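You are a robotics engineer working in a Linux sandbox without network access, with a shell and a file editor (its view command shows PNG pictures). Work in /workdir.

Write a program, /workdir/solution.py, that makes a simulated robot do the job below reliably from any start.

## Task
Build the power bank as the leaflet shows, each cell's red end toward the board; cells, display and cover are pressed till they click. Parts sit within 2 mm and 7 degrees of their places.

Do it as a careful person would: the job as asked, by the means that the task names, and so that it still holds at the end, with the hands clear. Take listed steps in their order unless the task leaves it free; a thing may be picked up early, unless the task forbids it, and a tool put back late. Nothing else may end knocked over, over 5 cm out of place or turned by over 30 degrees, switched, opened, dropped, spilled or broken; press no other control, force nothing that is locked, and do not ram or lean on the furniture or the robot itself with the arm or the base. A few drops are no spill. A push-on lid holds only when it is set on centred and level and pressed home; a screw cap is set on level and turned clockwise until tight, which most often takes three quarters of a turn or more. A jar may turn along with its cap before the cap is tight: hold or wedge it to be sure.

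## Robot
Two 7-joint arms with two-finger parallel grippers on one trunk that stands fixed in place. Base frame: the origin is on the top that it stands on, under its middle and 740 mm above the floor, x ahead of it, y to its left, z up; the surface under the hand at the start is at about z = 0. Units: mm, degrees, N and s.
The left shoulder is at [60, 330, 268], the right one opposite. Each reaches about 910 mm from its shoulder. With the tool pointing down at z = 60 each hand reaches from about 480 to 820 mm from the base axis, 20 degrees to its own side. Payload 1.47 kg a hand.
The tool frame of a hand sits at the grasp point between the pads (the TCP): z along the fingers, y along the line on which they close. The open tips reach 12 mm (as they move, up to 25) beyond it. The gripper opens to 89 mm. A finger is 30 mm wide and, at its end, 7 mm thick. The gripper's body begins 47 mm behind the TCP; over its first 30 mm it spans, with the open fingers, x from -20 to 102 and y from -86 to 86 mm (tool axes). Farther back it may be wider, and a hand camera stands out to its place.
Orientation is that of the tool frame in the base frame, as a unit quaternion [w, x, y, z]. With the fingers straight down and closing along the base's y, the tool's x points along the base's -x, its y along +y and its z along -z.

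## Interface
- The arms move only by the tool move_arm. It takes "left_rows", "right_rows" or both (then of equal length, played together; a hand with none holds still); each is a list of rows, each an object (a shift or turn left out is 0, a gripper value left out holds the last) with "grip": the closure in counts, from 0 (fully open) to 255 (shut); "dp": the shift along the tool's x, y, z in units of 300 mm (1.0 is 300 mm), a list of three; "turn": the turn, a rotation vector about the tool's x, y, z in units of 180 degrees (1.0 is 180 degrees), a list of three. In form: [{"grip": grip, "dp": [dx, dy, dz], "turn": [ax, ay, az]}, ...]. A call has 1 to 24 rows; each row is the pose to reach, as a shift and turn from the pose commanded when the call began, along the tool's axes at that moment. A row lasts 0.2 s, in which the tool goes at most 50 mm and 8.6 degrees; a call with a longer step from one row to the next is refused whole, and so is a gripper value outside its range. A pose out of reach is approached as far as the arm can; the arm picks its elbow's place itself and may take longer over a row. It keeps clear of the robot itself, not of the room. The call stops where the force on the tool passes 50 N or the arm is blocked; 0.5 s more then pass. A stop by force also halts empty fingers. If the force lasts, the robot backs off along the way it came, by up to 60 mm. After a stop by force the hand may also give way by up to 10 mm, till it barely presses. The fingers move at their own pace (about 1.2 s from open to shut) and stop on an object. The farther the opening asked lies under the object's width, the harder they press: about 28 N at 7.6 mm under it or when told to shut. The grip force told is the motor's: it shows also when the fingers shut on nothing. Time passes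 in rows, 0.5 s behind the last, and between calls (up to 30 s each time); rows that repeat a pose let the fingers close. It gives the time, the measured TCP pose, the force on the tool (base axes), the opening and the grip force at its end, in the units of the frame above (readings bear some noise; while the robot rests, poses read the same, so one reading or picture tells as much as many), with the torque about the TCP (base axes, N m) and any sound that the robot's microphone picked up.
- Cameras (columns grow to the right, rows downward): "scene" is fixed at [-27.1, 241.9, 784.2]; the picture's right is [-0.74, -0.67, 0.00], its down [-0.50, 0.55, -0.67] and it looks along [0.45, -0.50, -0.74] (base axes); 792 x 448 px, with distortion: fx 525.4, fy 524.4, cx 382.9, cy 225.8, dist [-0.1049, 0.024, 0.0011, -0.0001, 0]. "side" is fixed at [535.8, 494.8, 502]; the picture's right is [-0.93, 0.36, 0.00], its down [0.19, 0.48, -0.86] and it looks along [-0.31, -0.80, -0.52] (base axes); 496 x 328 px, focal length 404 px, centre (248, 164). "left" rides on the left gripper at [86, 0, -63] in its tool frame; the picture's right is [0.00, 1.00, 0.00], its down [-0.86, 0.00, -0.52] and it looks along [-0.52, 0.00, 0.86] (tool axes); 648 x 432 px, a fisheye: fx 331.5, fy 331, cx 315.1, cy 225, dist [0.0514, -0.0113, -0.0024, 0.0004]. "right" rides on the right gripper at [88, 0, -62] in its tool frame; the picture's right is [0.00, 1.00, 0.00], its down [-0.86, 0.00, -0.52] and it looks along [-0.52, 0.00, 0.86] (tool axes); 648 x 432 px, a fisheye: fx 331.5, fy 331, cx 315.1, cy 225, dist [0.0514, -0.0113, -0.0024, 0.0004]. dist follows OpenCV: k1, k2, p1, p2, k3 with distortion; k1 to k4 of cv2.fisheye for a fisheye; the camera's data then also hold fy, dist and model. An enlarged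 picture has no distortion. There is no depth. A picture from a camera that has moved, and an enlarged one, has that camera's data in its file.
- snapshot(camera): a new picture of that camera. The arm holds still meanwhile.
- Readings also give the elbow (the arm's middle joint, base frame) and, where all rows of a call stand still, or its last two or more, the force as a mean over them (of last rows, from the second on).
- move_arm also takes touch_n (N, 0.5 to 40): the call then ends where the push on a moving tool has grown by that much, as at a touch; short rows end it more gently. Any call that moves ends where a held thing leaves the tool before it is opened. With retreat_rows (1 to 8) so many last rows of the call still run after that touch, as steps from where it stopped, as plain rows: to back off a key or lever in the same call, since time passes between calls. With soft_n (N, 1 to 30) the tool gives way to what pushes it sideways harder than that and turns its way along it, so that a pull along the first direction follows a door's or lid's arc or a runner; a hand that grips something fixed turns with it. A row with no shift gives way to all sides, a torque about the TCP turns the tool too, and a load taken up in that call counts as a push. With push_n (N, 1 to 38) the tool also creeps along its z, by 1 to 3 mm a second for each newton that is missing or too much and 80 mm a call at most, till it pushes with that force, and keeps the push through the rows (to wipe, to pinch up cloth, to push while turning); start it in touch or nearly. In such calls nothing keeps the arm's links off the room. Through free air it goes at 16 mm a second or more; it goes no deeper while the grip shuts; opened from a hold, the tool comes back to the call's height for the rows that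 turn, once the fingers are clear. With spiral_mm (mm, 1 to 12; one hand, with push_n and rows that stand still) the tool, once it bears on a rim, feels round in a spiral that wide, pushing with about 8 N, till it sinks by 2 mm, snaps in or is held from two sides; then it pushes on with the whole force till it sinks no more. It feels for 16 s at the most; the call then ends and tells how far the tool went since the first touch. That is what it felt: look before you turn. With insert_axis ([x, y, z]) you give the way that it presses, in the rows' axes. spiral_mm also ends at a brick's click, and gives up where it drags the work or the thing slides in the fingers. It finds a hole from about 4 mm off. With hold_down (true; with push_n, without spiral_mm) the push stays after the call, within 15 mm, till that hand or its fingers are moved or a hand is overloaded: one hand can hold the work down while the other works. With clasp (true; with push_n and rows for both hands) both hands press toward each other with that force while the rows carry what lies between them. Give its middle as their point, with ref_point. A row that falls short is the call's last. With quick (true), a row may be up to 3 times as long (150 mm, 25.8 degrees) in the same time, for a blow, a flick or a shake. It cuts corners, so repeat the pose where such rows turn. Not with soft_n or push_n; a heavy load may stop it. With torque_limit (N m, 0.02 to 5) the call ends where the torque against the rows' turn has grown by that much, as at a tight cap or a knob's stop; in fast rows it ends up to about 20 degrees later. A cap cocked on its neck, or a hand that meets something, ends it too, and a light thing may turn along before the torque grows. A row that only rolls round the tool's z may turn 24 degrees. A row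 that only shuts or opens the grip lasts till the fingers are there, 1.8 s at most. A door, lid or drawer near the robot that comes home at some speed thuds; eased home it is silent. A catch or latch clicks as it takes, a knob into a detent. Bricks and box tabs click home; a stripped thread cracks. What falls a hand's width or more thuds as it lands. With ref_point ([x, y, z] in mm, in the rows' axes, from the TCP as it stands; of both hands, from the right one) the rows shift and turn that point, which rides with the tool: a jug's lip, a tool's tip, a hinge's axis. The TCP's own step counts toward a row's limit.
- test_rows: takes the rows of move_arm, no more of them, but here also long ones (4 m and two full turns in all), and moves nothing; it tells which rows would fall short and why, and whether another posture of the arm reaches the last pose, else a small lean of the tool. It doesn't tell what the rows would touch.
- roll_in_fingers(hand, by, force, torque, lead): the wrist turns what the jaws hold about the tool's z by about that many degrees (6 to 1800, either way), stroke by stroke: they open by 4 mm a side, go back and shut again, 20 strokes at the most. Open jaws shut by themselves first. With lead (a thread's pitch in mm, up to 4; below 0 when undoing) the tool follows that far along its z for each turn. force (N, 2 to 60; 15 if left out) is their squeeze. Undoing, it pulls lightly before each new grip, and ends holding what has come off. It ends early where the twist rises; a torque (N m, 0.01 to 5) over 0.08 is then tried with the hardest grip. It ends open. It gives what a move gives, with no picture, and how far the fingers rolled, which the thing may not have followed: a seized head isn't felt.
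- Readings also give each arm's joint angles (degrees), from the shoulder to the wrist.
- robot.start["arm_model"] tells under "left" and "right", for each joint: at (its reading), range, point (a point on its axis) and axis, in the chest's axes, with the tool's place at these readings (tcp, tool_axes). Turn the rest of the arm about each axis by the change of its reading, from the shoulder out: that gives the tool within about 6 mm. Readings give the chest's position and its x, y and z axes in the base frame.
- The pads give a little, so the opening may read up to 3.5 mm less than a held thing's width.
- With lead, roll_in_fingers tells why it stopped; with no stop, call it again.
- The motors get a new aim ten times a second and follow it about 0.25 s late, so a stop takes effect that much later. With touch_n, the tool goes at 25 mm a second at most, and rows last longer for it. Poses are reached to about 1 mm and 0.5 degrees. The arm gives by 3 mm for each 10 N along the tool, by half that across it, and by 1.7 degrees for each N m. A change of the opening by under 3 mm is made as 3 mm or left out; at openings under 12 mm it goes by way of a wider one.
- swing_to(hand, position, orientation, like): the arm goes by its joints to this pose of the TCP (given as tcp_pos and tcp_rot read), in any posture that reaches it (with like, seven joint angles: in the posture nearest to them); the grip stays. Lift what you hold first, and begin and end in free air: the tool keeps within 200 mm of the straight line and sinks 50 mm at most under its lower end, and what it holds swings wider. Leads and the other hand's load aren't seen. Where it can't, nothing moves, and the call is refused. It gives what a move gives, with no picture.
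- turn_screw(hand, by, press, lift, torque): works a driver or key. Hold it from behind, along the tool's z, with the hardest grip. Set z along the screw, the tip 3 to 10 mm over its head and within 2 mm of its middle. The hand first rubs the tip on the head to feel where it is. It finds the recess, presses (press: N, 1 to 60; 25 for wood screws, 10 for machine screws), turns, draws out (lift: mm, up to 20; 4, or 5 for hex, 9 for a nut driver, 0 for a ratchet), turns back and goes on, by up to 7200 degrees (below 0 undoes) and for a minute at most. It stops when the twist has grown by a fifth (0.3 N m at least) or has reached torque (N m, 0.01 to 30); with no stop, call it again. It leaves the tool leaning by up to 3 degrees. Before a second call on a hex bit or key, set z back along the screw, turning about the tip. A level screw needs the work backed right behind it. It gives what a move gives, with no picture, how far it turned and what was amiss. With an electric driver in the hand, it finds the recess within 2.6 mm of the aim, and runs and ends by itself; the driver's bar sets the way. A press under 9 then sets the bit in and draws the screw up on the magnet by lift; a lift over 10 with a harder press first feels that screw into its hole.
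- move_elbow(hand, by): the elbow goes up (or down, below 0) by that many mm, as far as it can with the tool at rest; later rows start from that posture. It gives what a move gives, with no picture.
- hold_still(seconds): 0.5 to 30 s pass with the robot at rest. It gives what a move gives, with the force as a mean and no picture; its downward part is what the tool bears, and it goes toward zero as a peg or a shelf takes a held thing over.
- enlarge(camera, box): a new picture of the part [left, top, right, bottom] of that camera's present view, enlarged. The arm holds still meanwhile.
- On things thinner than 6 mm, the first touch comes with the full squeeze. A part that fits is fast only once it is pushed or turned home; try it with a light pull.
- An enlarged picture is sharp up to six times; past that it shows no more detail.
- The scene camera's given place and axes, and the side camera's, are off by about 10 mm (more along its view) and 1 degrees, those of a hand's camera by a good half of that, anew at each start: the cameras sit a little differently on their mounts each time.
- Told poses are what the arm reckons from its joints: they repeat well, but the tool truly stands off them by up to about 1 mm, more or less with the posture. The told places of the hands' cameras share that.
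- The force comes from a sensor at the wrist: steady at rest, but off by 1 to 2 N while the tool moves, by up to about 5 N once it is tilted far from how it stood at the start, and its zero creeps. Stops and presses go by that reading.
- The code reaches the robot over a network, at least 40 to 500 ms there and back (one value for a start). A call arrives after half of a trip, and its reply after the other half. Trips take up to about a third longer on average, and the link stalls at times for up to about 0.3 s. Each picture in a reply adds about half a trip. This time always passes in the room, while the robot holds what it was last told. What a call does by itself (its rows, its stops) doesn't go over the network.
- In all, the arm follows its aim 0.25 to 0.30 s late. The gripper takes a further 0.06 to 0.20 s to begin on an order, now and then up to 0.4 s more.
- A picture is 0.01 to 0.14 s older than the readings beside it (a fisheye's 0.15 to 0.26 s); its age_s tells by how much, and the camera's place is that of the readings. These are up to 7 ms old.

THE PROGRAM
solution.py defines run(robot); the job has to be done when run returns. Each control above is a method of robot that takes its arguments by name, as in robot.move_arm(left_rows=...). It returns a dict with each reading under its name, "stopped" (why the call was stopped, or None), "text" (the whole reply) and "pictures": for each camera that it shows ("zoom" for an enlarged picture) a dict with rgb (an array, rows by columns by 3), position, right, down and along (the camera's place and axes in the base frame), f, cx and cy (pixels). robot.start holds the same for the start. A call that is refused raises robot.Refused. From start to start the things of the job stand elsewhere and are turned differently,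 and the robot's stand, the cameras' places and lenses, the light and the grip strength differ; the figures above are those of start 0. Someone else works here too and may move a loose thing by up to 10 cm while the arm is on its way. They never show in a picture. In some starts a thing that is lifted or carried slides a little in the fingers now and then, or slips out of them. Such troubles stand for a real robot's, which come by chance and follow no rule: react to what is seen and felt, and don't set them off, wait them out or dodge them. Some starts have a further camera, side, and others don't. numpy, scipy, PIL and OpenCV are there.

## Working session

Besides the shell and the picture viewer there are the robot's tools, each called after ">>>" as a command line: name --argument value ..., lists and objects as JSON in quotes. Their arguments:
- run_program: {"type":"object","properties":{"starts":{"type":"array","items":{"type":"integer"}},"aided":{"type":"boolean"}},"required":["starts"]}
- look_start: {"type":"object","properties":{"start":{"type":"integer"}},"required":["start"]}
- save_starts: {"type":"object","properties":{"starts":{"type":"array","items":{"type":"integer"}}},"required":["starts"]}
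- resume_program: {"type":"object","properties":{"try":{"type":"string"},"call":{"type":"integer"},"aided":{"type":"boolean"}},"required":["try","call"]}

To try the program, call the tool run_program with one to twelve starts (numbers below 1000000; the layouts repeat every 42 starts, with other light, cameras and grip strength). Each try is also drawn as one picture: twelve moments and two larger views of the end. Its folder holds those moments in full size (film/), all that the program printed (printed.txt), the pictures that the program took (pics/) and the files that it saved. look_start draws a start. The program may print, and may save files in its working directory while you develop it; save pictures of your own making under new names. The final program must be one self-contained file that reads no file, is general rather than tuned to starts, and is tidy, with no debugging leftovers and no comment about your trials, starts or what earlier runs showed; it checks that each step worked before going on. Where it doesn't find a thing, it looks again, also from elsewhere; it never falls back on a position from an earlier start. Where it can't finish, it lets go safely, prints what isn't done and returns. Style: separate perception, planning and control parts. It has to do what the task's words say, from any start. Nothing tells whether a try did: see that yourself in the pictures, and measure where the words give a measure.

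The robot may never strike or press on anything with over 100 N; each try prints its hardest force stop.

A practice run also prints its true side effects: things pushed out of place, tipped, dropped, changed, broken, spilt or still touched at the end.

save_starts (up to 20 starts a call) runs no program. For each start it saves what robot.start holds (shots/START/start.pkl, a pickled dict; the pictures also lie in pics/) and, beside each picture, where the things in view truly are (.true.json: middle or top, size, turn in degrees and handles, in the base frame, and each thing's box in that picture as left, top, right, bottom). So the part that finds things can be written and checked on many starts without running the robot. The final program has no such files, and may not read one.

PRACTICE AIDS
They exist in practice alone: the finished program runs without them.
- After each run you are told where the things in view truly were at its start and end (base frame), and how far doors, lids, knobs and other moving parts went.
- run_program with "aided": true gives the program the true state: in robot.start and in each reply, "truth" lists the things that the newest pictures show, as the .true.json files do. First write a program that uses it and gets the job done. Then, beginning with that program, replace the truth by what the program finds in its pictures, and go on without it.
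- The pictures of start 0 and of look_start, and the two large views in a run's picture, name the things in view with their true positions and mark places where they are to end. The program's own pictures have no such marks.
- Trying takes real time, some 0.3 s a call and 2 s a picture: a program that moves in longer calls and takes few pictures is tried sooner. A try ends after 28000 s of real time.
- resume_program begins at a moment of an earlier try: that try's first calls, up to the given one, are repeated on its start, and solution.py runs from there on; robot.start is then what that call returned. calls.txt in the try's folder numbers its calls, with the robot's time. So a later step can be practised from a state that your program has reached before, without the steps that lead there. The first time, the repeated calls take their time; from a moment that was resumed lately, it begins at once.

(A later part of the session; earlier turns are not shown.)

```bash
cd /workdir && sed -n 420,560p src/j_task.py; cat src/h_grips.py
```

```text
        self.lay_down(self.spare_places(self.pilot.carried))

    def lay_down(self, places):
        thing = self.set_down(places)
        self.scout.loose.append(thing)
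        self.scout.confirm(thing)

    def set_down(self, places):
        """Lower the held thing at one of the places until it touches, and let go."""
        pilot, scout = self.pilot, self.scout
        if pilot.held.shape in scout.SHAPES:
            scout.refit_held()
        for tools in (set_down_poses(pilot.held, places, -9)[:400], as_held(self.hand.pose, pilot.carried, places)):
            stops = self.planner.in_reach([raised(tool, 30) for tool in tools], pilot.held)
            if pilot.go_to_any(stops[:24], scout.things()):
                break
        else:
            raise Trouble(f'there is no place for the {pilot.held.shape.name}')
        pilot.feel_to(raised(self.hand.pose, -35), 4.0)
        return pilot.let_go()

    def tip_over(self, part):
        """Turn a fallen part onto its next face. If the hand can't lean so far there, first lay it where it can."""
        def tipped(places):
            return [place @ tip for place in places for tip in part.shape.tipped()]

        def handy(place):
            return self.plan(Thing(part.shape, place), lambda load: set_down_poses(load, tipped([place]), 1.2), np.inf)

        places, name = self.spare_places(part), part.shape.name
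        if self.take_for(part, tipped(places)):
            raise Trouble(f'the {name} lay on a wrong face and was tipped over', self.set_down(tipped(places)))
        outward = [place for place in places if abs(wrap(yaw_of(place) - self.planner.bearing(place[:3, 3]))) < 25]
        if self.shift(part, list(itertools.islice(filter(handy, outward[::4][:20]), 5))):
            raise Trouble(f'the {name} lies on a wrong face')
        self.make_room([part], 'turn')

    def make_case_workable(self):
        """Lay the case elsewhere if the hand has no room to work at it."""
        case = self.scout.case
        if self.checked_case is None or distance(self.checked_case, case.pose) > 10:
            if not any(workable(self.planner, case.pose, lean) for lean in (0, self.LEANS[-1])):
                self.move_away(case)
            self.checked_case = self.scout.case.pose

    # ---- building in

    def seat_releases(self, load, seat, part=None):
        return seat_releases(self.planner, load, self.scout.case.pose @ seat, self.scout.things(part))

    def place(self, shape, seat):
        """Bring the held part over its seat, line it up by sight, lower it and let go."""
        pilot, scout = self.pilot, self.scout
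        if not any(self.lower(shape, seat) for _ in range(3)):
            self.begin_anew(f'the {shape.name} does not go down into its seat')
        part = pilot.let_go()
        scout.loose.append(part)
        if shape is not COVER:
            scout.confirm(scout.case)
        part.pose = scout.case.pose @ raised(seat, shape.proud)
        scout.confirm(part)
        if not self.rests_on(part, seat):
            raise Trouble(f'the {shape.name} lies askew', part)

    def lower(self, shape, seat):
        """One attempt to lower the held part onto its seat; tells whether it got there."""
        pilot, scout = self.pilot, self.scout
        # The cover would hide the case, so it stops beside it for the look.
        asides = np.outer((72, -72) if shape is COVER else (0,), scout.case.pose[:3, 1])
        stops = [raised(shifted(tool, aside), CARRY) for tool in self.seat_releases(pilot.held, seat)
                 for aside in asides]
        if not pilot.go_to_any(stops, scout.things()):
            self.begin_anew(f'there is no way to the seat of the {shape.name}')
        self.look_at_held()
        scout.confirm(scout.case)
        pilot.make(Move(raised(self.release(seat), 8), pilot.held, scout.things(), free=shape is COVER))
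        self.look_at_held()
        if shape is not COVER:
            scout.confirm(scout.case)
        release = self.release(seat)
        pilot.slide(raised(release, 4), 3.0)
        return pilot.feel_to(raised(release, -0.3), 4.0, 1.5) < shape.play[2]

    def begin_anew(self, reason):
        """Lay the held part aside, so that it can be taken in a better way."""
        self.put_aside()
        raise Trouble(reason, self.scout.case)

    def look_at_held(self):
        if not self.scout.refit_held():
            self.begin_anew(f'the {self.pilot.held.shape.name} does not sit in the fingers as it should')

    def release(self, seat):
        releases = self.seat_releases(self.pilot.held, seat)
        if not releases:
            self.begin_anew('the fingers have no room at the seat')
        return min(releases, key=lambda tool: angle_between(tool, self.hand.pose))

    def rests_on(self, part, seat):
        off = difference(self.scout.case.pose @ seat, part.pose)
        off[2] -= np.clip(off[2], 0, part.shape.proud)
        return np.all(np.abs(off) <= part.shape.play)

    def press_home(self, part, seat):
        """Press a resting part with the shut finger tips until it clicks, and count it as built in."""
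        scout, shape = self.scout, part.shape
        found_home = self.silent_presses and difference(scout.case.pose @ seat, part.pose)[2] < shape.proud / 3
        if shape.presses and not found_home:
            self.press(Thing(shape, scout.case.pose @ raised(seat, shape.proud)))
            if self.hand.clicks == self.clicks:
                self.silent_presses += 1
                raise Trouble(f'the {shape.name} did not click', part)
        self.clicks, self.silent_presses = self.hand.clicks, 0
        scout.loose.remove(part)
        scout.built.append((shape, inverse(scout.case.pose) @ part.pose if shape is BOARD else seat))

    def press(self, part):
        """Press straight down on a part, harder each time, until there is a click."""
        pilot, hand, shape = self.pilot, self.hand, part.shape
        hand.set_width(0)
        if not any(pilot.go_to_any([raised(tool, 12) for tool in press_poses(part, hand.pose, lean)],
                                   self.scout.things()) for lean in self.LEANS):
            raise Trouble(f'there is no way to press the {shape.name}', part, 3)
        touching = raised(hand.pose, -12)
        for force in shape.presses:
            pilot.slide(raised(touching, 3), 5.0)
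            pilot.feel_to(raised(touching, -3 - shape.proud - 0.35 * force), force, 1.5)
            if hand.clicks > self.clicks:
                break
        pilot.slide(raised(touching, 12), 8.0)


def run(robot):
    builder = Builder(robot)
    try:
        done = builder.build()
    finally:
        builder.finish()
    left = [shape.name for shape, _ in STEPS[len(builder.scout.built):]]
    print('The power bank is built.' if done else 'Not built in: ' + ', '.join(left))


@dataclass(eq=False)
class Grip:
    """A tool pose that takes a part, and where the part then is in the tool frame."""
    hold: Hold
    tool: np.ndarray
    place: np.ndarray
    opening: float
    cost: float

    def back(self, length):
        return nudged(self.tool, (0, 0, -length, 0, 0, 0))

    @property
    def hover(self):
        return self.back(55)


def skewed_extent(shape, hold, skew):
    """How much farther a part reaches toward each finger when the hand is skewed against it."""
    half, length = hold.width / 2, shape.high[1 if hold.turn else 0]
    c, s = np.cos(np.radians(skew)), abs(np.sin(np.radians(skew)))
    return round(min(half * c + length * s, (half + 15 * s) / c) - half)


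def all_grips(thing, tool_now, limit):
    """The grips of a thing up to a cost, the plainest first; of equals, the one that the tool turns less for."""
    grips, shape = [], thing.shape
    for hold in shape.holds:
        back, across = pose((0, 0, -tip_reach(hold.width))), rot('z', hold.turn)
        askew = [(rot('x', roll) @ rot('z', skew), abs(roll) * (1 if roll in shape.rolls else 5) + 2 * abs(skew),
                  skewed_extent(shape, hold, skew)) for roll in hold.rolls for skew in hold.skews]
        for pitch, flip in itertools.product(np.arange(-hold.pitch, hold.pitch + 1, 10), (0, 180)):
            lean = rot('y', pitch)
            rotation = across @ lean @ rot('z', flip) @ DOWN
            # A leaning finger holds with its lower corner, which therefore comes near the middle.
            corner = 15 * np.sign(pitch) * (max(0.0, 1 - abs(pitch) / 40) * np.eye(3)[0] - lean[:, 0])
            sink = min(0.07 * abs(pitch), 2.4) * (shape.low[2] < 0)
            for (rank, level), offset in itertools.product(enumerate(hold.levels), hold.offsets):
                tool = pose(across @ (corner + (offset, 0, level - sink)), rotation) @ back
                cost = hold.cost + 0.4 * abs(offset - hold.offsets[0]) + 0.6 * abs(pitch) + 5 * rank
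                # The shutting fingers turn a skewed part about this point, till it is square to them.
                pivot, place = np.array((0 if hold.turn else offset, 0, 0)), inverse(tool)
                grips += [Grip(hold, thing.pose @ pose(pivot - turn @ pivot, turn) @ tool, place,
                               hold.width + 2 * (play + wider), cost + more + tight)
                          for turn, more, wider in askew for play, tight in hold.plays
                          if cost + more + tight <= limit]
    return sorted(grips, key=lambda grip: grip.cost - grip.tool[:3, 0] @ tool_now[:3, 0])


def clear_grips(planner, grips, others):
    """Those of the grips for which the hand has room, each with the swivels that reach it."""
    for first in range(0, len(grips), 120):
        batch, found = grips[first:first + 120], []
        for opening in {grip.opening for grip in batch}:
            group, load = [grip for grip in batch if grip.opening == opening], Load(opening)
            margins = planner.hand_margins(np.array([grip.tool for grip in group]), load, others)[0]
            group = list(itertools.compress(group, margins.min(axis=1) >= 0))
            if group:
                found += zip(group, planner.reachable(np.array([grip.tool for grip in group]), load))
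        yield from sorted((entry for entry in found if entry[1].any()), key=lambda entry: batch.index(entry[0]))


def release_width(width):
    return width + 4.5


def seat_releases(planner, load, seat, things):
    """Tool poses from which the held part can be let go onto its seat, the gentlest first."""
    shape, found = load.shape, []
    falls = np.arange(0, shape.drop + 0.1, 0.5)
    for roll in shape.rolls:
        tools = np.array([seat @ pose((0, 0, shape.proud + fall), rot('x', roll)) @ inverse(load.place)
                          for fall in falls])
        clear = planner.hand_margins(tools, Load(release_width(load.width)), things)[0].min(axis=1) >= 0
        if clear.any():
            found.append((falls[clear][0] + 0.5 * abs(roll), tools[clear][0]))
    return [tool for _, tool in sorted(found, key=lambda entry: entry[0])]


def free_places(planner, thing, others, ground):
    """Poses at which a thing could lie well in reach and well apart from the others; on even ground first."""
    shape, spots = thing.shape, np.mgrid[160:460:20, -330:30:20].reshape(2, -1).T
    radii = np.linalg.norm(spots - planner.arm.shoulder[:2], axis=1)
    footprint = grid((shape.low[0] - 4, shape.high[0] + 4), (shape.low[1] - 12, shape.high[1] + 12), 0, (13, 5))
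    found = []
    for (x, y), turn in itertools.product(spots[(radii > 280) & (radii < 440)], (0, 30, -30, 60, -60, 90, -90, 180)):
        place = flat_pose(x, y, 1.5 - shape.low[2], yaw_of(thing.pose) + turn)
        points = apply(place, footprint)
        if all(other.gap(points).min() > 12 for other in others) and planner.room.gap(points).min() > 70:
            evenness = ground.evenness(points[thing.gap(points) > 10])
            found.append((distance(place, thing.pose) + 0.3 * abs(turn) - 3000 * min(evenness, 0.97), place))
    return [place for _, place in sorted(found, key=lambda entry: entry[0])]


def set_down_poses(load, places, clearance):
    """The tool poses that bring the held part to one of the places and leave the hand so high over the bench."""
    tools, spheres = np.reshape(places, (-1, 4, 4)) @ inverse(load.place), hand_spheres(load.width)
    return tools[np.min(tools[:, 2, :3] @ spheres[:, :3].T + tools[:, 2, 3:] - spheres[:, 3], axis=1) > clearance]


def as_held(tool, thing, places):
    """The tool poses that bring a held thing down at one of the places just as it is turned."""
    height = thing.outline()[:, 2].min()
    return [shifted(tool, (*(place[:2, 3] - thing.pose[:2, 3]), -height)) for place in places[:400]]


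def lies_on(part, case):
    """Whether some of a part is over the case."""
    points = apply(inverse(case.pose), np.r_[part.outline(), [part.middle]])
    return bool(np.any(np.all(np.abs(points[:, :2]) < np.array(case.shape.high[:2]) - 2, axis=1)))


def spacing(a, b):
    """About how far two things are apart."""
    low, high = a.shape.low, a.shape.high
    points = grid((low[0], high[0]), (low[1], high[1]), a.shape.middle[2], (9, 3))
    return float(b.gap(apply(a.pose, points)).min())


def pick_moves(thing, grip, others, hovering):
    empty, held = Load(grip.opening), Load(grip.hold.width, thing.shape, grip.place)
    above = grip.back(APPROACH[0]) if hovering else grip.hover
    return [Move(above, empty, (thing, *others), free=not hovering), Move(grip.tool, empty, others),
            Move(raised(grip.tool, CARRY), held, others)]


def place_moves(load, release, others):
    return [Move(raised(release, 40), load, others, free=True), Move(release, load, others)]


@dataclass
class Transfer:
    begin: Beginning
    grip: Grip
    release: np.ndarray


def plan_transfer(planner, here, thing, grips, others, releases, hovering):
    """A way to take a thing by one of the grips and bring it to one of releases(load).

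    A hand that hovers already keeps its posture, and may use up some of the margins left for the unforeseen."""
    tried, slack = [], 5.0 * hovering
    for grip, swivels in clear_grips(planner, grips, others):
        if sum(angle_between(grip.tool, tool) < 1 for tool in tried) >= 2:
            continue
        load = Load(grip.hold.width, thing.shape, grip.place)
        goals = planner.in_reach(releases(load)[:24], load)[:3]
        if not len(goals):
            continue
        for begin in [here] if hovering else planner.beginnings(here, swivels):
            angles = planner.rehearse(begin.angles, begin.tool, pick_moves(thing, grip, others, hovering), slack)
            for goal in goals if angles is not None else ():
                lifted = raised(grip.tool, CARRY)
                if planner.rehearse(angles, lifted, place_moves(load, goal, others), slack) is not None:
                    return Transfer(begin, grip, goal)
        tried.append(grip.tool)
        if len(tried) > 30:
            break
    return None


def tip_poses(spot, leans):
    """Tool poses that put the shut finger tips on a spot: with each pitch and roll, their lowest edge."""
    return [spot @ pose(rotation=rot('z', turn) @ rot('y', pitch) @ rot('x', roll) @ DOWN)
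            @ pose((15 * np.sign(pitch), 7 * np.sign(roll), -tip_reach(0)))
            for pitch, roll in leans for turn in range(0, 360, 30)]


def press_poses(thing, tool_now, lean):
    """Tool poses that press on the middle of a part; along it and least turned first."""
    top = thing.pose @ pose((0, 0, thing.shape.high[2]))
    return sorted(tip_poses(top, {(lean, 0), (-lean, 0)}),
                  key=lambda tool: -tool[:3, 0] @ tool_now[:3, 0] - 9 * abs(tool[:3, 0] @ top[:3, 0]))


def shoves(planner, thing, others):
    """Ways to move a thing with the shut finger tips to where it has several grips; the shortest first.

    Each is a shift and the tool poses that it may begin from: behind the thing, or else bearing on its top."""
    shape, shut, yaw = thing.shape, Load(0), yaw_of(thing.pose)
    leans = sorted(itertools.product((0, 20, -20, 40, -40, 55, -55), (0, 12, -12, 25, -25, 40, -40)), key=np.linalg.norm)
    tips = np.array(tip_poses(flat_pose(0, 0, 0, yaw), leans))
    body = apply(thing.pose, grid(*np.c_[shape.low, shape.high][:2], shape.middle[2], (7, 5)))
    grips = all_grips(thing, planner.hub, 70)

    def clear(tools, things):
        return tools[planner.hand_margins(tools, shut, things)[0].min(axis=1) >= 0]

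    tops = apply(thing.pose, np.outer((0, -0.65, 0.65), (shape.high[0], 0, 0)) + (0, 0, shape.high[2] + 1))
    on_it = planner.in_reach(clear(np.concatenate([pose(top) @ tips for top in tops]), (thing, *others)), shut)
    for length, heading in itertools.product((2.5, 5, 8, 12, 18, 30, 60, 100, 150), range(0, 360, 30)):
        way = rot('z', yaw + heading)[:, 0]
        swept = body + np.linspace(0, length, 9)[:, None, None] * way
        gaps = np.min([planner.room.gap(swept), *(other.gap(swept) for other in others)], axis=(0, 2))
        moved = clear_grips(planner, [replace(grip, tool=shifted(grip.tool, length * way)) for grip in grips], others)
        if gaps.min() < min(gaps[0], 0) - 1 or len(list(itertools.islice(moved, 6))) < 6:
            continue
        rear = np.r_[thing.middle[:2] - np.max((thing.middle - body) @ way) * way[:2], thing.outline()[:, 2].min() + 6]
        behind = planner.in_reach(clear(pose(rear - 18 * way) @ tips, (thing, *others)), shut)
        for tools, shift in ((behind, (length + 11) * way), (on_it, length * way)):
            for _ in range(4):
                tools = clear(pose(shift / 4) @ tools, others)
            if len(tools):
                yield shift, pose(-shift) @ tools[:8]


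def workable(planner, place, lean):
    """Whether the hand can bring every part to a case at this pose and press it, leaning no more than so."""
    for shape, seat in STEPS:
        part = Thing(shape, place @ seat)
        grips = all_grips(part, planner.hub, 0.6 * lean + 1)
        if (next(clear_grips(planner, grips, ()), None) is None
                or not len(planner.in_reach(press_poses(part, planner.hub, lean), Load(0)))):
            return False
    return True


def look_pose(mount, point, distance_mm, heading, pitch=0.0, roll=0.0):
    """The tool pose from which the camera (at 'mount' in the tool frame) has a point in its middle."""
    rotation = rot('z', heading) @ DOWN @ rot('y', pitch) @ rot('x', roll)
    return pose(point - rotation @ apply(mount, (0, 0, distance_mm)), rotation)


def looks_at(planner, mount, load, point, distance_mm):
    """The tool poses in reach from which the camera sees a point; the plainest first."""
    return planner.in_reach([look_pose(mount, point, distance_mm, 180 + planner.bearing(point) + turn, pitch, roll)
                             for pitch, roll in ((0, 0), (20, 0), (5, 20), (5, -20), (-15, 0), (35, 0))
                             for turn in (0, 35, -35, 70, -70, 105, -105, 140, -140)], load)


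def most_varied(tools, count):
    """Some of the tool poses that differ most in their turn, in the order of their headings."""
    chosen = list(tools[:1])
    while len(chosen) < min(count, len(tools)):
        ways = np.array([np.r_[tool[:3, 0], 3 * tool[:3, 2]] for tool in (*chosen, *tools)])
        gaps = np.linalg.norm(ways[len(chosen):, None] - ways[:len(chosen)], axis=-1).min(axis=1)
        chosen.append(tools[gaps.argmax()])
    return sorted(chosen, key=lambda tool: wrap(course_of(tool)[3] - course_of(tools[0])[3]))


def vantage(planner, bearing, radius, height, pitch):
    """A tool pose high over the bench, with the camera on the side away from the arm's base."""
    x, y, _ = planner.arm.shoulder + rot('z', bearing) @ (radius, 0, 0)
    return pose((x, y, height), rot('z', bearing + 180) @ DOWN @ rot('y', pitch))
```

>>> run_program --starts '[43,73,84,85,86,87,88,89]'

```text
start 43: the program ran to its end; ended at 486 s after 306 calls; force stops 0; side effects: none; picture: runs/049_start43/film.png
truly, at the start (base frame, mm): power bank case middle [268.0, -78.0, 9.0], turned -24.0 degrees; charger board middle [294.0, 80.0, 14.0], turned -114.0 degrees; purple cell middle [187.0, -334.0, 9.0], turned -56.0 degrees; purple cell middle [472.0, -270.0, 11.0], turned 36.0 degrees; purple cell middle [470.0, -376.0, 11.0], turned -97.0 degrees; purple cell middle [313.0, -168.0, 12.0], turned 180.0 degrees; charge display middle [362.0, 50.0, 14.0], turned -114.0 degrees; power bank cover middle [323.0, -220.0, 9.0], turned 0.0 degrees; black work mat middle [397.0, -127.0, 2.0], turned -91.0 degrees; power bank leaflet middle [643.0, -185.0, 133.0], turned -88.0 degrees; cell mat middle [399.0, -323.0, 4.0], turned -90.0 degrees;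 small parts mat middle [325.0, 66.0, 5.0], turned -114.0 degrees; scrap tray middle [399.0, 213.0, 11.0], turned -90.0 degrees
truly, at the end (base frame, mm): power bank case middle [270.0, -76.0, 9.0], turned -25.0 degrees; charger board middle [205.0, -46.0, 11.0], turned -25.0 degrees; purple cell middle [320.0, -87.0, 14.0], turned -25.0 degrees; purple cell middle [256.0, -57.0, 13.0], turned -25.0 degrees; purple cell middle [311.0, -107.0, 14.0], turned -25.0 degrees; purple cell middle [247.0, -77.0, 13.0], turned -25.0 degrees; charge display middle [209.0, -48.0, 16.0], turned -25.0 degrees; power bank cover middle [270.0, -76.0, 19.0], turned -25.0 degrees; black work mat middle [398.0, -127.0, 2.0], turned -91.0 degrees; small parts mat middle [325.0, 66.0, 5.0], turned -114.0 degrees; scrap tray middle [399.0, 213.0, 11.0], turned -90.0 degrees; cell mat middle [399.0, -323.0, 4.0], turned -90.0 degrees; power bank leaflet middle [643.0, -185.0, 133.0], turned -88.0 degrees; phone cover middle [369.0, 398.0, 29.0], turned -90.0 degrees; green parts mat middle [389.0, 590.0, 5.0], turned -90.0 degrees; orange phone leaflet middle [633.0, 398.0, 133.0], turned -90.0 degrees
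The power bank is built.
calls 306 pictures 77 cpu 42

start 73: the program ran to its end; ended at 612 s after 371 calls; force stops 0; side effects: none; picture: runs/049_start73/film.png
truly, at the start (base frame, mm): power bank case middle [254.0, -119.0, 10.0], turned 149.0 degrees; charger board middle [375.0, 69.0, 14.0], turned -95.0 degrees; purple cell middle [433.0, -259.0, 9.0], turned 166.0 degrees; purple cell middle [175.0, -293.0, 9.0], turned 8.0 degrees; purple cell middle [582.0, -369.0, 9.0], turned 173.0 degrees; purple cell middle [261.0, -236.0, 11.0], turned 148.0 degrees; charge display middle [449.0, 63.0, 14.0], turned -95.0 degrees; power bank cover middle [365.0, -437.0, 7.0], turned 170.0 degrees; power bank leaflet middle [656.0, -109.0, 133.0], turned -90.0 degrees; small parts mat middle [409.0, 66.0, 5.0], turned -95.0 degrees; black work mat middle [346.0, -147.0, 2.0], turned -81.0 degrees; cell mat middle [399.0, -323.0, 4.0], turned -90.0 degrees; scrap tray middle [399.0, 213.0, 11.0], turned -90.0 degrees
truly, at the end (base frame, mm): power bank case middle [257.0, -118.0, 9.0], turned 147.0 degrees; charger board middle [317.0, -157.0, 14.0], turned 147.0 degrees; purple cell middle [221.0, -81.0, 14.0], turned 147.0 degrees; purple cell middle [269.0, -138.0, 14.0], turned 147.0 degrees; purple cell middle [209.0, -100.0, 14.0], turned 147.0 degrees; purple cell middle [281.0, -120.0, 14.0], turned 147.0 degrees; charge display middle [313.0, -154.0, 19.0], turned 147.0 degrees; power bank cover middle [257.0, -118.0, 20.0], turned 146.0 degrees; black work mat middle [347.0, -147.0, 2.0], turned -81.0 degrees; small parts mat middle [409.0, 66.0, 5.0], turned -95.0 degrees; scrap tray middle [399.0, 213.0, 11.0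], turned -90.0 degrees; power bank leaflet middle [656.0, -109.0, 133.0], turned -90.0 degrees; cell mat middle [399.0, -323.0, 4.0], turned -90.0 degrees; phone cover middle [369.0, 398.0, 29.0], turned -90.0 degrees; blue battery middle [429.0, 590.0, 14.0], turned -90.0 degrees; green parts mat middle [389.0, 590.0, 5.0], turned -90.0 degrees
cell: the cell lies askew
cover: the cover slipped out of the fingers
cover: stopped in row 1 (right hand): the held thing left the tool; the commanded pose is now the measured one
The power bank is built.
calls 371 pictures 91 cpu 58

start 84: the program ran to its end; ended at 769 s after 462 calls; force stops 0; side effects: none; picture: runs/049_start84/film.png
truly, at the start (base frame, mm): power bank case middle [273.0, -187.0, 10.0], turned 33.0 degrees; charger board middle [332.0, 69.0, 14.0], turned -74.0 degrees; purple cell middle [475.0, -428.0, 9.0], turned -163.0 degrees; purple cell middle [198.0, -352.0, 9.0], turned 13.0 degrees; purple cell middle [362.0, -451.0, 9.0], turned -157.0 degrees; purple cell middle [506.0, -304.0, 9.0], turned -94.0 degrees; charge display middle [404.0, 89.0, 14.0], turned -74.0 degrees; power bank cover middle [407.0, -145.0, 10.0], turned -95.0 degrees; power bank leaflet middle [631.0, -164.0, 133.0], turned -89.0 degrees; black work mat middle [358.0, -141.0, 2.0], turned -95.0 degrees; small parts mat middle [365.0, 78.0, 5.0], turned -74.0 degrees; cell mat middle [399.0, -323.0, 4.0], turned -90.0 degrees; scrap tray middle [399.0, 213.0, 11.0], turned -90.0 degrees
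truly, at the end (base frame, mm): power bank case middle [257.0, -93.0, 9.0], turned 71.0 degrees; charger board middle [233.0, -160.0, 12.0], turned 71.0 degrees; purple cell middle [475.0, -428.0, 9.0], turned -163.0 degrees; purple cell middle [260.0, -116.0, 13.0], turned 71.0 degrees; purple cell middle [362.0, -451.0, 9.0], turned -157.0 degrees; purple cell middle [239.0, -109.0, 17.0], turned 69.0 degrees; charge display middle [234.0, -156.0, 17.0], turned 70.0 degrees; power bank cover middle [409.0, -143.0, 10.0], turned -94.0 degrees; black work mat middle [359.0, -140.0, 2.0], turned -94.0 degrees; small parts mat middle [365.0, 78.0, 5.0], turned -74.0 degrees; power bank leaflet middle [631.0, -164.0, 133.0], turned -89.0 degrees; scrap tray middle [399.0, 213.0, 11.0], turned -90.0 degrees; cell mat middle [402.0, -323.0, 4.0], turned -90.0 degrees; phone cover middle [369.0, 398.0, 29.0], turned -90.0 degrees; green parts mat middle [389.0, 590.0, 5.0], turned -90.0 degrees; orange phone leaflet middle [633.0, 398.0, 133.0], turned -90.0 degrees
board: the board lies askew
board: the board lies askew
cell: the fingers met something on the way to the cell
cell: the fingers met something on the way to the cell
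cell: the fingers met something on the way to the cell
cell: the fingers met something on the way to the cell
cell: the fingers met something on the way to the cell
cell: the cell lies askew
cell: the cell did not click
cell: the fingers shut at 56 mm, not on the cell
cell: the cell did not click
cell: the fingers met something on the way to the cell
cell: the fingers met something on the way to the cell
cell: the fingers met something on the way to the cell
cell: the fingers met something on the way to the cell
cell: the fingers met something on the way to the cell
cell: the fingers met something on the way to the cell
Not built in: cell, cell, cell, cover
calls 462 pictures 102 cpu 123

start 85: the program ran to its end; ended at 278 s after 185 calls; force stops 0; side effects: none; picture: runs/049_start85/film.png
truly, at the start (base frame, mm): power bank case middle [268.0, -78.0, 9.0], turned -24.0 degrees; charger board middle [294.0, 80.0, 14.0], turned -114.0 degrees; purple cell middle [187.0, -334.0, 9.0], turned -56.0 degrees; purple cell middle [472.0, -270.0, 11.0], turned 36.0 degrees; purple cell middle [470.0, -376.0, 11.0], turned -97.0 degrees; purple cell middle [313.0, -168.0, 12.0], turned 180.0 degrees; charge display middle [361.0, 50.0, 14.0], turned -114.0 degrees; power bank cover middle [323.0, -219.0, 9.0], turned 0.0 degrees; power bank leaflet middle [643.0, -185.0, 133.0], turned -88.0 degrees; black work mat middle [397.0, -127.0, 2.0], turned -91.0 degrees; cell mat middle [399.0, -323.0, 4.0], turned -90.0 degrees; small parts mat middle [325.0, 66.0, 5.0], turned -114.0 degrees; scrap tray middle [399.0, 213.0, 11.0], turned -90.0 degrees
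truly, at the end (base frame, mm): power bank case middle [268.0, -78.0, 9.0], turned -24.0 degrees; charger board middle [294.0, 80.0, 14.0], turned -114.0 degrees; purple cell middle [187.0, -334.0, 9.0], turned -56.0 degrees; purple cell middle [472.0, -270.0, 11.0], turned 36.0 degrees; purple cell middle [470.0, -376.0, 11.0], turned -97.0 degrees; purple cell middle [313.0, -168.0, 12.0], turned 180.0 degrees; charge display middle [361.0, 50.0, 14.0], turned -114.0 degrees; power bank cover middle [323.0, -219.0, 9.0], turned 0.0 degrees; black work mat middle [397.0, -127.0, 2.0], turned -91.0 degrees; small parts mat middle [325.0, 66.0, 5.0], turned -114.0 degrees; scrap tray middle [399.0, 213.0, 11.0], turned -90.0 degrees; cell mat middle [399.0, -323.0, 4.0], turned -90.0 degrees; power bank leaflet middle [643.0, -185.0, 133.0], turned -88.0 degrees; phone cover middle [369.0, 398.0, 29.0], turned -90.0 degrees; blue battery middle [429.0, 590.0, 14.0], turned -90.0 degrees; green parts mat middle [389.0, 590.0, 5.0], turned -90.0 degrees
board: the views of the case disagree
board: the views of the case disagree
board: the views of the case disagree
board: the views of the case disagree
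board: the views of the case disagree
Not built in: board, display, cell, cell, cell, cell, cover
calls 185 pictures 52 cpu 18

start 86: the program ran to its end; ended at 418 s after 295 calls; force stops 0; side effects: none; picture: runs/049_start86/film.png
truly, at the start (base frame, mm): power bank case middle [321.0, -113.0, 9.0], turned 161.0 degrees; charger board middle [291.0, 56.0, 14.0], turned -107.0 degrees; purple cell middle [411.0, -276.0, 9.0], turned 163.0 degrees; purple cell middle [386.0, -414.0, 11.0], turned -98.0 degrees; purple cell middle [215.0, -235.0, 9.0], turned -117.0 degrees; purple cell middle [220.0, -339.0, 9.0], turned 163.0 degrees; charge display middle [361.0, 34.0, 14.0], turned -107.0 degrees; power bank cover middle [473.0, -152.0, 10.0], turned -88.0 degrees; cell mat middle [421.0, -345.0, 4.0], turned -87.0 degrees; small parts mat middle [323.0, 46.0, 5.0], turned -107.0 degrees; power bank leaflet middle [653.0, -140.0, 133.0], turned -90.0 degrees; black work mat middle [423.0, -154.0, 2.0], turned -88.0 degrees; scrap tray middle [399.0, 213.0, 11.0], turned -90.0 degrees
truly, at the end (base frame, mm): power bank case middle [324.0, -111.0, 9.0], turned 161.0 degrees; charger board middle [392.0, -135.0, 15.0], turned 161.0 degrees; purple cell middle [340.0, -129.0, 14.0], turned 161.0 degrees; purple cell middle [274.0, -105.0, 12.0], turned 161.0 degrees; purple cell middle [348.0, -108.0, 14.0], turned 160.0 degrees; purple cell middle [281.0, -84.0, 12.0], turned 160.0 degrees; charge display middle [387.0, -133.0, 21.0], turned 161.0 degrees; power bank cover middle [324.0, -111.0, 19.0], turned 160.0 degrees; small parts mat middle [323.0, 46.0, 5.0], turned -107.0 degrees; black work mat middle [424.0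, -153.0, 2.0], turned -88.0 degrees; scrap tray middle [399.0, 213.0, 11.0], turned -90.0 degrees; power bank leaflet middle [653.0, -140.0, 133.0], turned -90.0 degrees; cell mat middle [421.0, -345.0, 4.0], turned -87.0 degrees; phone cover middle [369.0, 398.0, 29.0], turned -90.0 degrees; blue battery middle [429.0, 590.0, 14.0], turned -90.0 degrees; green parts mat middle [389.0, 590.0, 5.0], turned -90.0 degrees
cell: the cell slipped out of the fingers
The power bank is built.
calls 295 pictures 76 cpu 30

start 87: the program ran to its end; ended at 421 s after 287 calls; force stops 0; side effects: none; picture: runs/049_start87/film.png
truly, at the start (base frame, mm): power bank case middle [362.0, -138.0, 10.0], turned -90.0 degrees; charger board middle [345.0, 89.0, 14.0], turned -121.0 degrees; purple cell middle [489.0, -234.0, 12.0], turned -96.0 degrees; purple cell middle [443.0, -112.0, 12.0], turned 118.0 degrees; purple cell middle [296.0, -420.0, 9.0], turned 179.0 degrees; purple cell middle [454.0, -369.0, 12.0], turned 113.0 degrees; charge display middle [409.0, 52.0, 14.0], turned -121.0 degrees; power bank cover middle [208.0, -214.0, 7.0], turned 33.0 degrees; power bank leaflet middle [615.0, -128.0, 133.0], turned -90.0 degrees; small parts mat middle [375.0, 72.0, 5.0], turned -121.0 degrees; black work mat middle [404.0, -138.0, 2.0], turned -90.0 degrees; cell mat middle [399.0, -323.0, 4.0], turned -90.0 degrees; scrap tray middle [399.0, 213.0, 11.0], turned -90.0 degrees
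truly, at the end (base frame, mm): power bank case middle [364.0, -137.0, 9.0], turned -90.0 degrees; charger board middle [364.0, -66.0, 14.0], turned -90.0 degrees; purple cell middle [375.0, -116.0, 14.0], turned -90.0 degrees; purple cell middle [353.0, -116.0, 14.0], turned -90.0 degrees; purple cell middle [375.0, -187.0, 14.0], turned -91.0 degrees; purple cell middle [353.0, -187.0, 14.0], turned -90.0 degrees; charge display middle [364.0, -70.0, 19.0], turned -90.0 degrees; power bank cover middle [364.0, -137.0, 20.0], turned -90.0 degrees; black work mat middle [404.0, -138.0, 2.0], turned -90.0 degrees; small parts mat middle [375.0, 72.0, 5.0], turned -121.0 degrees; power bank leaflet middle [615.0, -128.0, 133.0], turned -90.0 degrees; scrap tray middle [399.0, 213.0, 11.0], turned -90.0 degrees; cell mat middle [399.0, -323.0, 4.0], turned -90.0 degrees; phone cover middle [369.0, 398.0, 29.0], turned -90.0 degrees; green parts mat middle [389.0, 590.0, 5.0], turned -90.0 degrees; orange phone leaflet middle [633.0, 398.0, 133.0], turned -90.0 degrees
cover: the cover is not seen where it was
The power bank is built.
calls 287 pictures 75 cpu 33

start 88: the program ran to its end; ended at 322 s after 262 calls; force stops 0; side effects: none; picture: runs/049_start88/film.png
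truly, at the start (base frame, mm): power bank case middle [313.0, -127.0, 10.0], turned -94.0 degrees; charger board middle [349.0, 44.0, 14.0], turned -87.0 degrees; purple cell middle [323.0, -261.0, 9.0], turned 172.0 degrees; purple cell middle [191.0, -84.0, 9.0], turned 13.0 degrees; purple cell middle [203.0, -156.0, 9.0], turned 85.0 degrees; purple cell middle [457.0, -117.0, 9.0], turned -101.0 degrees; charge display middle [423.0, 48.0, 14.0], turned -87.0 degrees; power bank cover middle [405.0, -132.0, 10.0], turned -94.0 degrees; cell mat middle [349.0, -323.0, 4.0], turned -90.0 degrees; small parts mat middle [383.0, 46.0, 5.0], turned -87.0 degrees; black work mat middle [355.0, -129.0, 2.0], turned -94.0 degrees; power bank leaflet middle [595.0, -139.0, 133.0], turned -93.0 degrees; scrap tray middle [349.0, 213.0, 11.0], turned -90.0 degrees
truly, at the end (base frame, mm): power bank case middle [315.0, -125.0, 9.0], turned -94.0 degrees; charger board middle [320.0, -54.0, 14.0], turned -94.0 degrees; purple cell middle [301.0, -174.0, 14.0], turned -94.0 degrees; purple cell middle [323.0, -176.0, 14.0], turned -95.0 degrees; purple cell middle [305.0, -103.0, 14.0], turned -94.0 degrees; purple cell middle [328.0, -105.0, 14.0], turned -94.0 degrees; charge display middle [320.0, -58.0, 19.0], turned -93.0 degrees; power bank cover middle [315.0, -125.0, 20.0], turned -94.0 degrees; black work mat middle [356.0, -129.0, 2.0], turned -94.0 degrees; small parts mat middle [383.0, 46.0, 5.0], turned -87.0 degrees; power bank leaflet middle [595.0, -139.0, 133.0], turned -93.0 degrees; scrap tray middle [349.0, 213.0, 11.0], turned -90.0 degrees; cell mat middle [349.0, -323.0, 4.0], turned -90.0 degrees; phone cover middle [319.0, 398.0, 29.0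], turned -90.0 degrees; orange phone leaflet middle [583.0, 398.0, 133.0], turned -90.0 degrees; blue battery middle [379.0, 590.0, 14.0], turned -90.0 degrees
The power bank is built.
calls 262 pictures 71 cpu 28

start 89: the program ran to its end; ended at 465 s after 327 calls; force stops 0; side effects: none; picture: runs/049_start89/film.png
truly, at the start (base frame, mm): power bank case middle [436.0, -197.0, 10.0], turned -19.0 degrees; charger board middle [387.0, 81.0, 14.0], turned -99.0 degrees; purple cell middle [470.0, -44.0, 12.0], turned 156.0 degrees; purple cell middle [149.0, -394.0, 9.0], turned -45.0 degrees; purple cell middle [236.0, -289.0, 9.0], turned -68.0 degrees; purple cell middle [437.0, -393.0, 11.0], turned 52.0 degrees; charge display middle [460.0, 69.0, 14.0], turned -99.0 degrees; power bank cover middle [229.0, -149.0, 7.0], turned -96.0 degrees; small parts mat middle [420.0, 76.0, 5.0], turned -99.0 degrees; cell mat middle [433.0, -334.0, 4.0], turned -99.0 degrees; black work mat middle [417.0, -133.0, 2.0], turned -88.0 degrees; scrap tray middle [399.0, 213.0, 11.0], turned -90.0 degrees; power bank leaflet middle [652.0, -143.0, 133.0], turned -90.0 degrees; orange phone leaflet middle [633.0, 398.0, 133.0], turned -90.0 degrees; phone cover middle [369.0, 398.0, 29.0], turned -90.0 degrees
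truly, at the end (base frame, mm): power bank case middle [439.0, -196.0, 9.0], turned -20.0 degrees; charger board middle [372.0, -172.0, 14.0], turned -20.0 degrees; purple cell middle [415.0, -200.0, 14.0], turned -19.0 degrees; purple cell middle [482.0, -224.0, 14.0], turned -20.0 degrees; purple cell middle [423.0, -179.0, 14.0], turned -20.0 degrees; charge display middle [376.0, -174.0, 19.0], turned -19.0 degrees; power bank cover middle [439.0, -196.0, 20.0], turned -20.0 degrees; black work mat middle [418.0, -133.0, 2.0], turned -88.0 degrees; small parts mat middle [420.0, 76.0, 5.0], turned -99.0 degrees; scrap tray middle [399.0, 213.0, 11.0], turned -90.0 degrees; power bank leaflet middle [652.0, -143.0, 133.0], turned -90.0 degrees; cell mat middle [433.0, -334.0, 4.0], turned -99.0 degrees; phone cover middle [369.0, 398.0, 29.0], turned -90.0 degrees; blue battery middle [429.0, 590.0, 14.0], turned -90.0 degrees; green parts mat middle [389.0, 590.0, 5.0], turned -90.0 degrees; orange phone leaflet middle [633.0, 398.0, 133.0], turned -90.0 degrees
cell: the cell lies askew
The power bank is built.
calls 327 pictures 86 cpu 48
```

```bash
cd /workdir && cut -c1-220 runs/049_start85/log.txt | head -70; cat dev.py
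```

```text
  #3 move_arm 0 {}  [ 260.8 -382.5  285.6] w 88.9 F [0. 0. 0.]    
  #4 move_arm 0 {}  [ 260.8 -382.5  285.6] w 88.9 F [-0.1 -0.1  0. ]    
  #5 move_arm 10 {}  [ 273.  -293.7  289.9] w 88.9 F [0.  0.  0.1]   [-30 -61  24 147  20  92  95] 
  #6 move_arm 10 {}  [ 284.9 -205.4  294.7] w 88.9 F [0.2 0.  0.3]   [ -7 -50  24 142  18  86  51] 
  #7 move_arm 10 {}  [ 297.  -116.   298.2] w 88.9 F [-0.1  0.   0.1]   [ 12 -35  23 134  13  79   4] 
  #8 move_arm 3 {}  [299.8 -90.1 300.4] w 88.9 F [-0.1  0.1  0.2]    
> sweep
  #9 hold_still 0 {}  [299.7 -90.1 300.3] w 88.9 F [-0.1  0.1  0.2]    
  snapshot p2 (299.7 -90.1 300.3 | -179.9 0.2 45.1)
  fit p3 examine case span 8 q 0.85 n 657 (268.0 -76.1 7.3 | 0.2 -1.5 -24.4) d [-0.2  2.3  5.8  0.2 -1.5 -0.2]
< sweep 1.4s leaflet 0.00 None
  #12 move_arm 10 {}  [ 330.7 -149.9  300. ] w 88.9 F [-0.1  0.   0.3]   [  1 -29  31 128   4  84  30] 
  #13 move_arm 10 {}  [ 329.5 -149.8  300.2] w 88.9 F [-0.2 -0.3  0. ]   [-19 -29  56 121  -2  91  99] 
  #14 move_arm 10 {}  [274.6 -44.7 130.9] w 88.9 F [-0.3 -0.1  0.1]   [-48 -35 104 121  12  79 134] 
  #15 move_arm 1 {}  [266.9 -28.5 107.8] w 88.9 F [-0.3  0.2 -0.2]    
  #16 hold_still 0 {}  [267.1 -28.3 107.7] w 88.9 F [-0.4 -0.1  0. ]    
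  fit p4 calibrate case span 20 q 0.97 n 739 (269.1 -75.7 4.8 | 0.4 -2.1 -24.2) d [ 0.7  0.8 -2.5  0.2 -0.5  0.2]
  #18 move_arm 10 {}  [ 329.8 -149.8  110.3] w 88.9 F [0.1 0.  0.2]   [-21 -21  54 150  24  52  86] 
  #19 move_arm 5 {}  [ 291.4 -109.8  110.9] w 88.9 F [ 0.   0.  -0.1]    
  #20 hold_still 0 {}  [ 291.6 -110.   110.9] w 88.9 F [ 0.1 -0.1  0.1]    
  fit p5 calibrate case span 20 q 0.96 n 633 (269.6 -78.4 5.8 | 0.5 -1.7 -24.5) d [ 1.6 -2.2  0.9  0.1  0.4 -0.3]
  #22 move_arm 9 {}  [222.2 -61.4 106.4] w 88.9 F [0.  0.  0.1]   [  6 -54  82 158  28  44  77] 
  #23 hold_still 0 {}  [222.4 -61.  106.7] w 88.9 F [0.  0.  0.3]    
  fit p6 calibrate case span 20 q 0.96 n 698 (266.2 -76.0 5.2 | 0.9 -1.8 -24.2) d [-4.1  0.7 -0.5  0.4 -0.1  0.3]
  #25 move_arm 10 {}  [268.7 -64.2 115.6] w 88.9 F [ 0.  -0.2  0. ]   [ 10 -22  46 154  16  42   3] 
  #26 move_arm 2 {}  [276.9 -64.4 118.2] w 88.9 F [0.  0.  0.1]    
  #27 hold_still 0 {}  [276.7 -64.5 118.2] w 88.9 F [-0.1  0.   0.1]    
  fit p7 calibrate case span 20 q 0.97 n 624 (267.6 -76.9 6.4 | 1.2 -1.3 -24.3) d [ 1.7 -0.3  1.2  0.4  0.5 -0.1]
  #29 move_arm 10 {}  [ 290.5 -108.   109.4] w 88.9 F [0.4 0.1 0.1]   [  23  -15    5  156   42   49 -112] 
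  #30 move_arm 2 {}  [ 292.2 -116.5  107.7] w 88.9 F [0.2 0.1 0.2]    
  #31 hold_still 0 {}  [ 292.3 -116.5  107.7] w 88.9 F [0.2 0.2 0.2]    
  fit p8 calibrate case span 20 q 0.97 n 739 (268.7 -80.6 5.2 | 0.2 -1.3 -24.2) d [ 2.5 -2.9 -1.2 -1.  -0.   0.1]
  #33 move_arm 10 {}  [310.9 -75.4 107.2] w 88.9 F [-0.1 -0.1  0.1]   [  28    9    7  127   17   71 -153] 
  #34 move_arm 2 {}  [314.6 -66.2 107.5] w 88.9 F [-0.6 -0.2  0. ]    
  #35 hold_still 0 {}  [314.9 -66.6 107.3] w 88.9 F [0.1 0.  0. ]    
  fit p9 calibrate case span 20 q 0.97 n 739 (270.6 -78.0 5.4 | 0.0 -1.8 -24.2) d [ 0.7  3.2  0.2 -0.2 -0.4  0.1]
  #37 move_arm 8 {}  [226.3 -83.8 109.9] w 88.9 F [0.1 0.  0.3]    
  #38 hold_still 0 {}  [226.8 -83.7 110.1] w 88.9 F [0.2 0.  0.2]    
  fit p10 calibrate case span 20 q 0.82 n 513 (269.8 -78.0 3.8 | 2.6 -1.6 -24.7) d [-0.8 -0.4 -1.6  2.6  0.2 -0.5]
  #40 move_arm 5 {}  [255.3 -42.3 112.8] w 88.9 F [ 0.  -0.1  0.1]    
  #41 hold_still 0 {}  [255.2 -42.2 112.7] w 88.9 F [-0.1 -0.2  0.1]    
  fit p11 calibrate case span 20 q 0.88 n 645 (268.7 -77.1 5.4 | 0.3 -1.7 -24.5) d [-1.3  0.5  1.6 -2.4 -0.1  0.2]
calibrated 8 [-0.69, -2.71, 3.2, -0.19, 0.42, -0.22] (268.4 -77.7 2.0 | 0.5 -1.6 -24.0) residual 2.78
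!! board: the views of the case disagree
  #43 move_arm 10 {}  [276.5 -63.4 197.8] w 88.9 F [-0.1  0.   0.1]   [ 20 -18  32 136   3  68 -76] 
  #44 move_arm 10 {}  [296.  -85.1 283.2] w 88.9 F [-0.1  0.  -0.1]   [ 10 -30  30 132  14  77 -26] 
  #45 move_arm 2 {}  [300.8 -89.9 299.6] w 88.9 F [-0.1  0.   0.2]    
> sweep
  #46 hold_still 0 {}  [300.8 -89.9 299.6] w 88.9 F [ 0.1 -0.1  0.2]    
  snapshot p12 (300.8 -89.9 299.6 | -180.0 -0.3 45.3)
  fit p13 examine case span 8 q 0.85 n 657 (267.9 -76.4 7.1 | 0.3 -1.5 -24.4) d [-0.1  1.9  5.6  0.3 -1.5 -0.2]
< sweep 1.2s leaflet 0.00 None
  #49 move_arm 10 {}  [283.8 -59.3 203.1] w 88.9 F [-0.1 -0.1  0.2]   [-18 -29  67 130  14  75  60] 
  #50 move_arm 10 {}  [266.1 -29.  107.7] w 88.9 F [-0.3 -0.2  0.2]   [-46 -54  99 119  29  84 122] 
  #51 hold_still 0 {}  [266.2 -28.9 108.1] w 88.9 F [-0.2 -0.3  0.2]    
  fit p14 calibrate case span 20 q 0.97 n 739 (268.9 -76.0 4.9 | 0.3 -2.1 -24.2) d [ 0.7  0.8 -2.3  0.  -0.5  0.2]
  #53 move_arm 9 {}  [ 291.1 -109.8  110.3] w 88.9 F [ 0.1 -0.2  0.2]   [-18 -29  54 155  48  55  54] 
  #54 hold_still 0 {}  [ 291.2 -109.7  110.5] w 88.9 F [0.  0.1 0.1]    
  fit p15 calibrate case span 20 q 0.96 n 633 (269.6 -78.6 5.6 | 0.5 -1.7 -24.5) d [ 1.6 -2.1  0.7  0.1  0.4 -0.3]
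  #56 move_arm 9 {}  [222.6 -62.1 106.7] w 88.9 F [ 0.1 -0.2  0.3]   [  5 -62  84 157  38  47  69] 
  #57 hold_still 0 {}  [222.7 -62.  106.7] w 88.9 F [ 0.1 -0.1  0.3]    
  fit p16 calibrate case span 20 q 0.96 n 698 (266.3 -76.4 5.1 | 0.9 -1.8 -24.2) d [-3.9  0.6 -0.4  0.4 -0.1  0.3]
  #59 move_arm 10 {}  [268.2 -64.2 116.2] w 88.9 F [-0.2 -0.3  0.2]   [  2 -26  55 153  23  44  -2] 
  #60 move_arm 2 {}  [277.5 -65.4 117.9] w 88.9 F [-0.1 -0.3  0.2]    
  #61 hold_still 0 {}  [277.5 -65.4 118.2] w 88.9 F [-0.1 -0.2  0.2]    
  fit p17 calibrate case span 20 q 0.97 n 624 (267.5 -76.9 6.5 | 1.2 -1.3 -24.4) d [ 1.4  0.   1.3  0.3  0.5 -0.1]
  #63 move_arm 10 {}  [ 290.  -108.5  108.8] w 88.9 F [0.2 0.  0.2]   [  16  -16   13  156   45   50 -114] 
  #64 move_arm 2 {}  [ 292.2 -116.7  107.4] w 88.9 F [ 0.3 -0.2  0. ]    
  #65 hold_still 0 {}  [ 291.9 -116.7  107.8] w 88.9 F [0.4 0.1 0.1]    
  fit p18 calibrate case span 20 q 0.97 n 739 (268.2 -80.6 5.2 | 0.2 -1.3 -24.2) d [ 2.1 -3.  -1.3 -0.9 -0.   0.1]


# ---- development logging
import pickle, time, traceback, sys
np.set_printoptions(precision=1, suppress=True, linewidth=200)
LOG, FITS, CALLS = open('log.txt', 'w'), [], [0, -1]
def log(*a): print(*a, file=LOG, flush=True)
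def ps(p): return '(%.1f %.1f %.1f | %.1f %.1f %.1f)' % (*p[:3, 3], *Rotation.from_matrix(p[:3, :3]).as_euler('xyz', degrees=True))
_print = print
def print(*a, **k):
    _print(*a, **k)
    if not k: _print('!!', *a, file=LOG, flush=True)
class Spy:
    def __init__(s, r): s.r, s.start, s.Refused = r, r.start, r.Refused
    def __getattr__(s, n):
        def f(**k):
            CALLS[0] += 1; CALLS[1] += n in ('snapshot', 'enlarge')
            r = getattr(s.r, n)(**k)
            if n in ('move_arm', 'swing_to', 'hold_still'):
                rows = k.get('right_rows') or []
                log('  #%d %s' % (CALLS[0], n), len(rows), {a: b for a, b in k.items() if a.endswith('_n')}, 'grip %s' % rows[0]['grip'] if rows and 'grip' in rows[0] else '',
                    np.array(r['right_tcp_pos']), 'w', r['right_width'], 'F', np.array(r['right_wrist_force']), r.get('heard') or '', (r['stopped'] or '')[:75].replace('(right hand): the force on the tool changed by as much as was asked','TOUCH')[:60], np.round(r['right_joint angles']).astype(int) if len(rows) > 8 or n == 'swing_to' else '', k.get('like', '') and np.round(k['like']))
            return r
        return f
SCOUT, _si = [], Scout.__init__
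def _init(s, p): _si(s, p); SCOUT.append(s)
Scout.__init__ = _init
_hv = Hand._view
def _view(self, picture):
    v = _hv(self, picture); v.call, v.tool, v.width = CALLS[1], self.pose, self.width
    v.meta = {k: x for k, x in picture.items() if k != 'rgb'}
    if v.model: log('  snapshot p%d' % v.call, ps(self.pose))
    return v
Hand._view = _view
_locate = locate
def locate(view, shape, guess, span, turn, spread=None, axis=2):
    f = _locate(view, shape, guess, span, turn, spread, axis); who = sys._getframe(1).f_code.co_name; who = sys._getframe(3).f_code.co_name if who == 'plainest' else who
    if view is not None:
        FITS.append(dict(content=[(s.name, p) for s, p in SCOUT[0].built], call=view.call, meta=view.meta, tool=view.tool, width=view.width, error=view.camera.error.copy(), blockers=view.blockers, shape=shape.name, variant2=(*Board.fallen, *Display.fallen, shape).index(shape),
                         guess=guess, span=span, turn=turn, spread=spread, axis=axis, pose=f.pose, q=f.quality, n=f.count, who=who))
    log('  fit p%s %s %s span %d q %.2f n %d' % (getattr(view, 'call', None), who, shape.name, span, f.quality, f.count), ps(f.pose), 'd', difference(guess, f.pose))
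    return f
_cal = calibrate
def calibrate(camera, sightings):
    r = _cal(camera, sightings); log('calibrated', len(sightings), np.round(camera.error, 2).tolist(), ps(r[0]), 'residual %.2f' % r[1]); return r
def traced(cls, name, show=lambda s, a, r: ''):
    f = getattr(cls, name)
    def g(s, *a, **k):
        t = time.process_time(); log('>', name, *[x.name if isinstance(x, Shape) else x.shape.name + ps(x.pose) for x in a if isinstance(x, (Shape, Thing))])
        r = f(s, *a, **k); log('<', name, '%.1fs' % (time.process_time() - t), show(s, a, r)); return r
    setattr(cls, name, g)
traced(Builder, 'plan', lambda s, a, r: r and 'cost %.0f open %.1f swing %s %s' % (r.grip.cost, r.grip.opening, r.begin.swing, ps(r.grip.tool)))
for n in ('fetch', 'place', 'press_home', 'lay_down', 'shift'): traced(Builder, n)
traced(Scout, 'review')
traced(Scout, 'sweep', lambda s, a, r: 'leaflet %.2f %s' % (s.leaflet_score, s.planner.room.leaflet and ps(s.planner.room.leaflet.pose)))
_ro = Builder.rests_on
def rests_on(s, part, seat):
    r = _ro(s, part, seat); d = difference(s.scout.case.pose @ seat, part.pose)
    if np.linalg.norm(d[:3]) < 20: log('rests_on', part.shape.name, d, r)
    return r
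Builder.rests_on = rests_on
_run = run
def run(robot):
    try: _run(Spy(robot))
    except Exception: print(traceback.format_exc()[-1500:])
    finally: pickle.dump(FITS, open('fits.pkl', 'wb')); _print('calls', CALLS[0], 'pictures', CALLS[1] + 1, 'cpu %.0f' % time.process_time())
```

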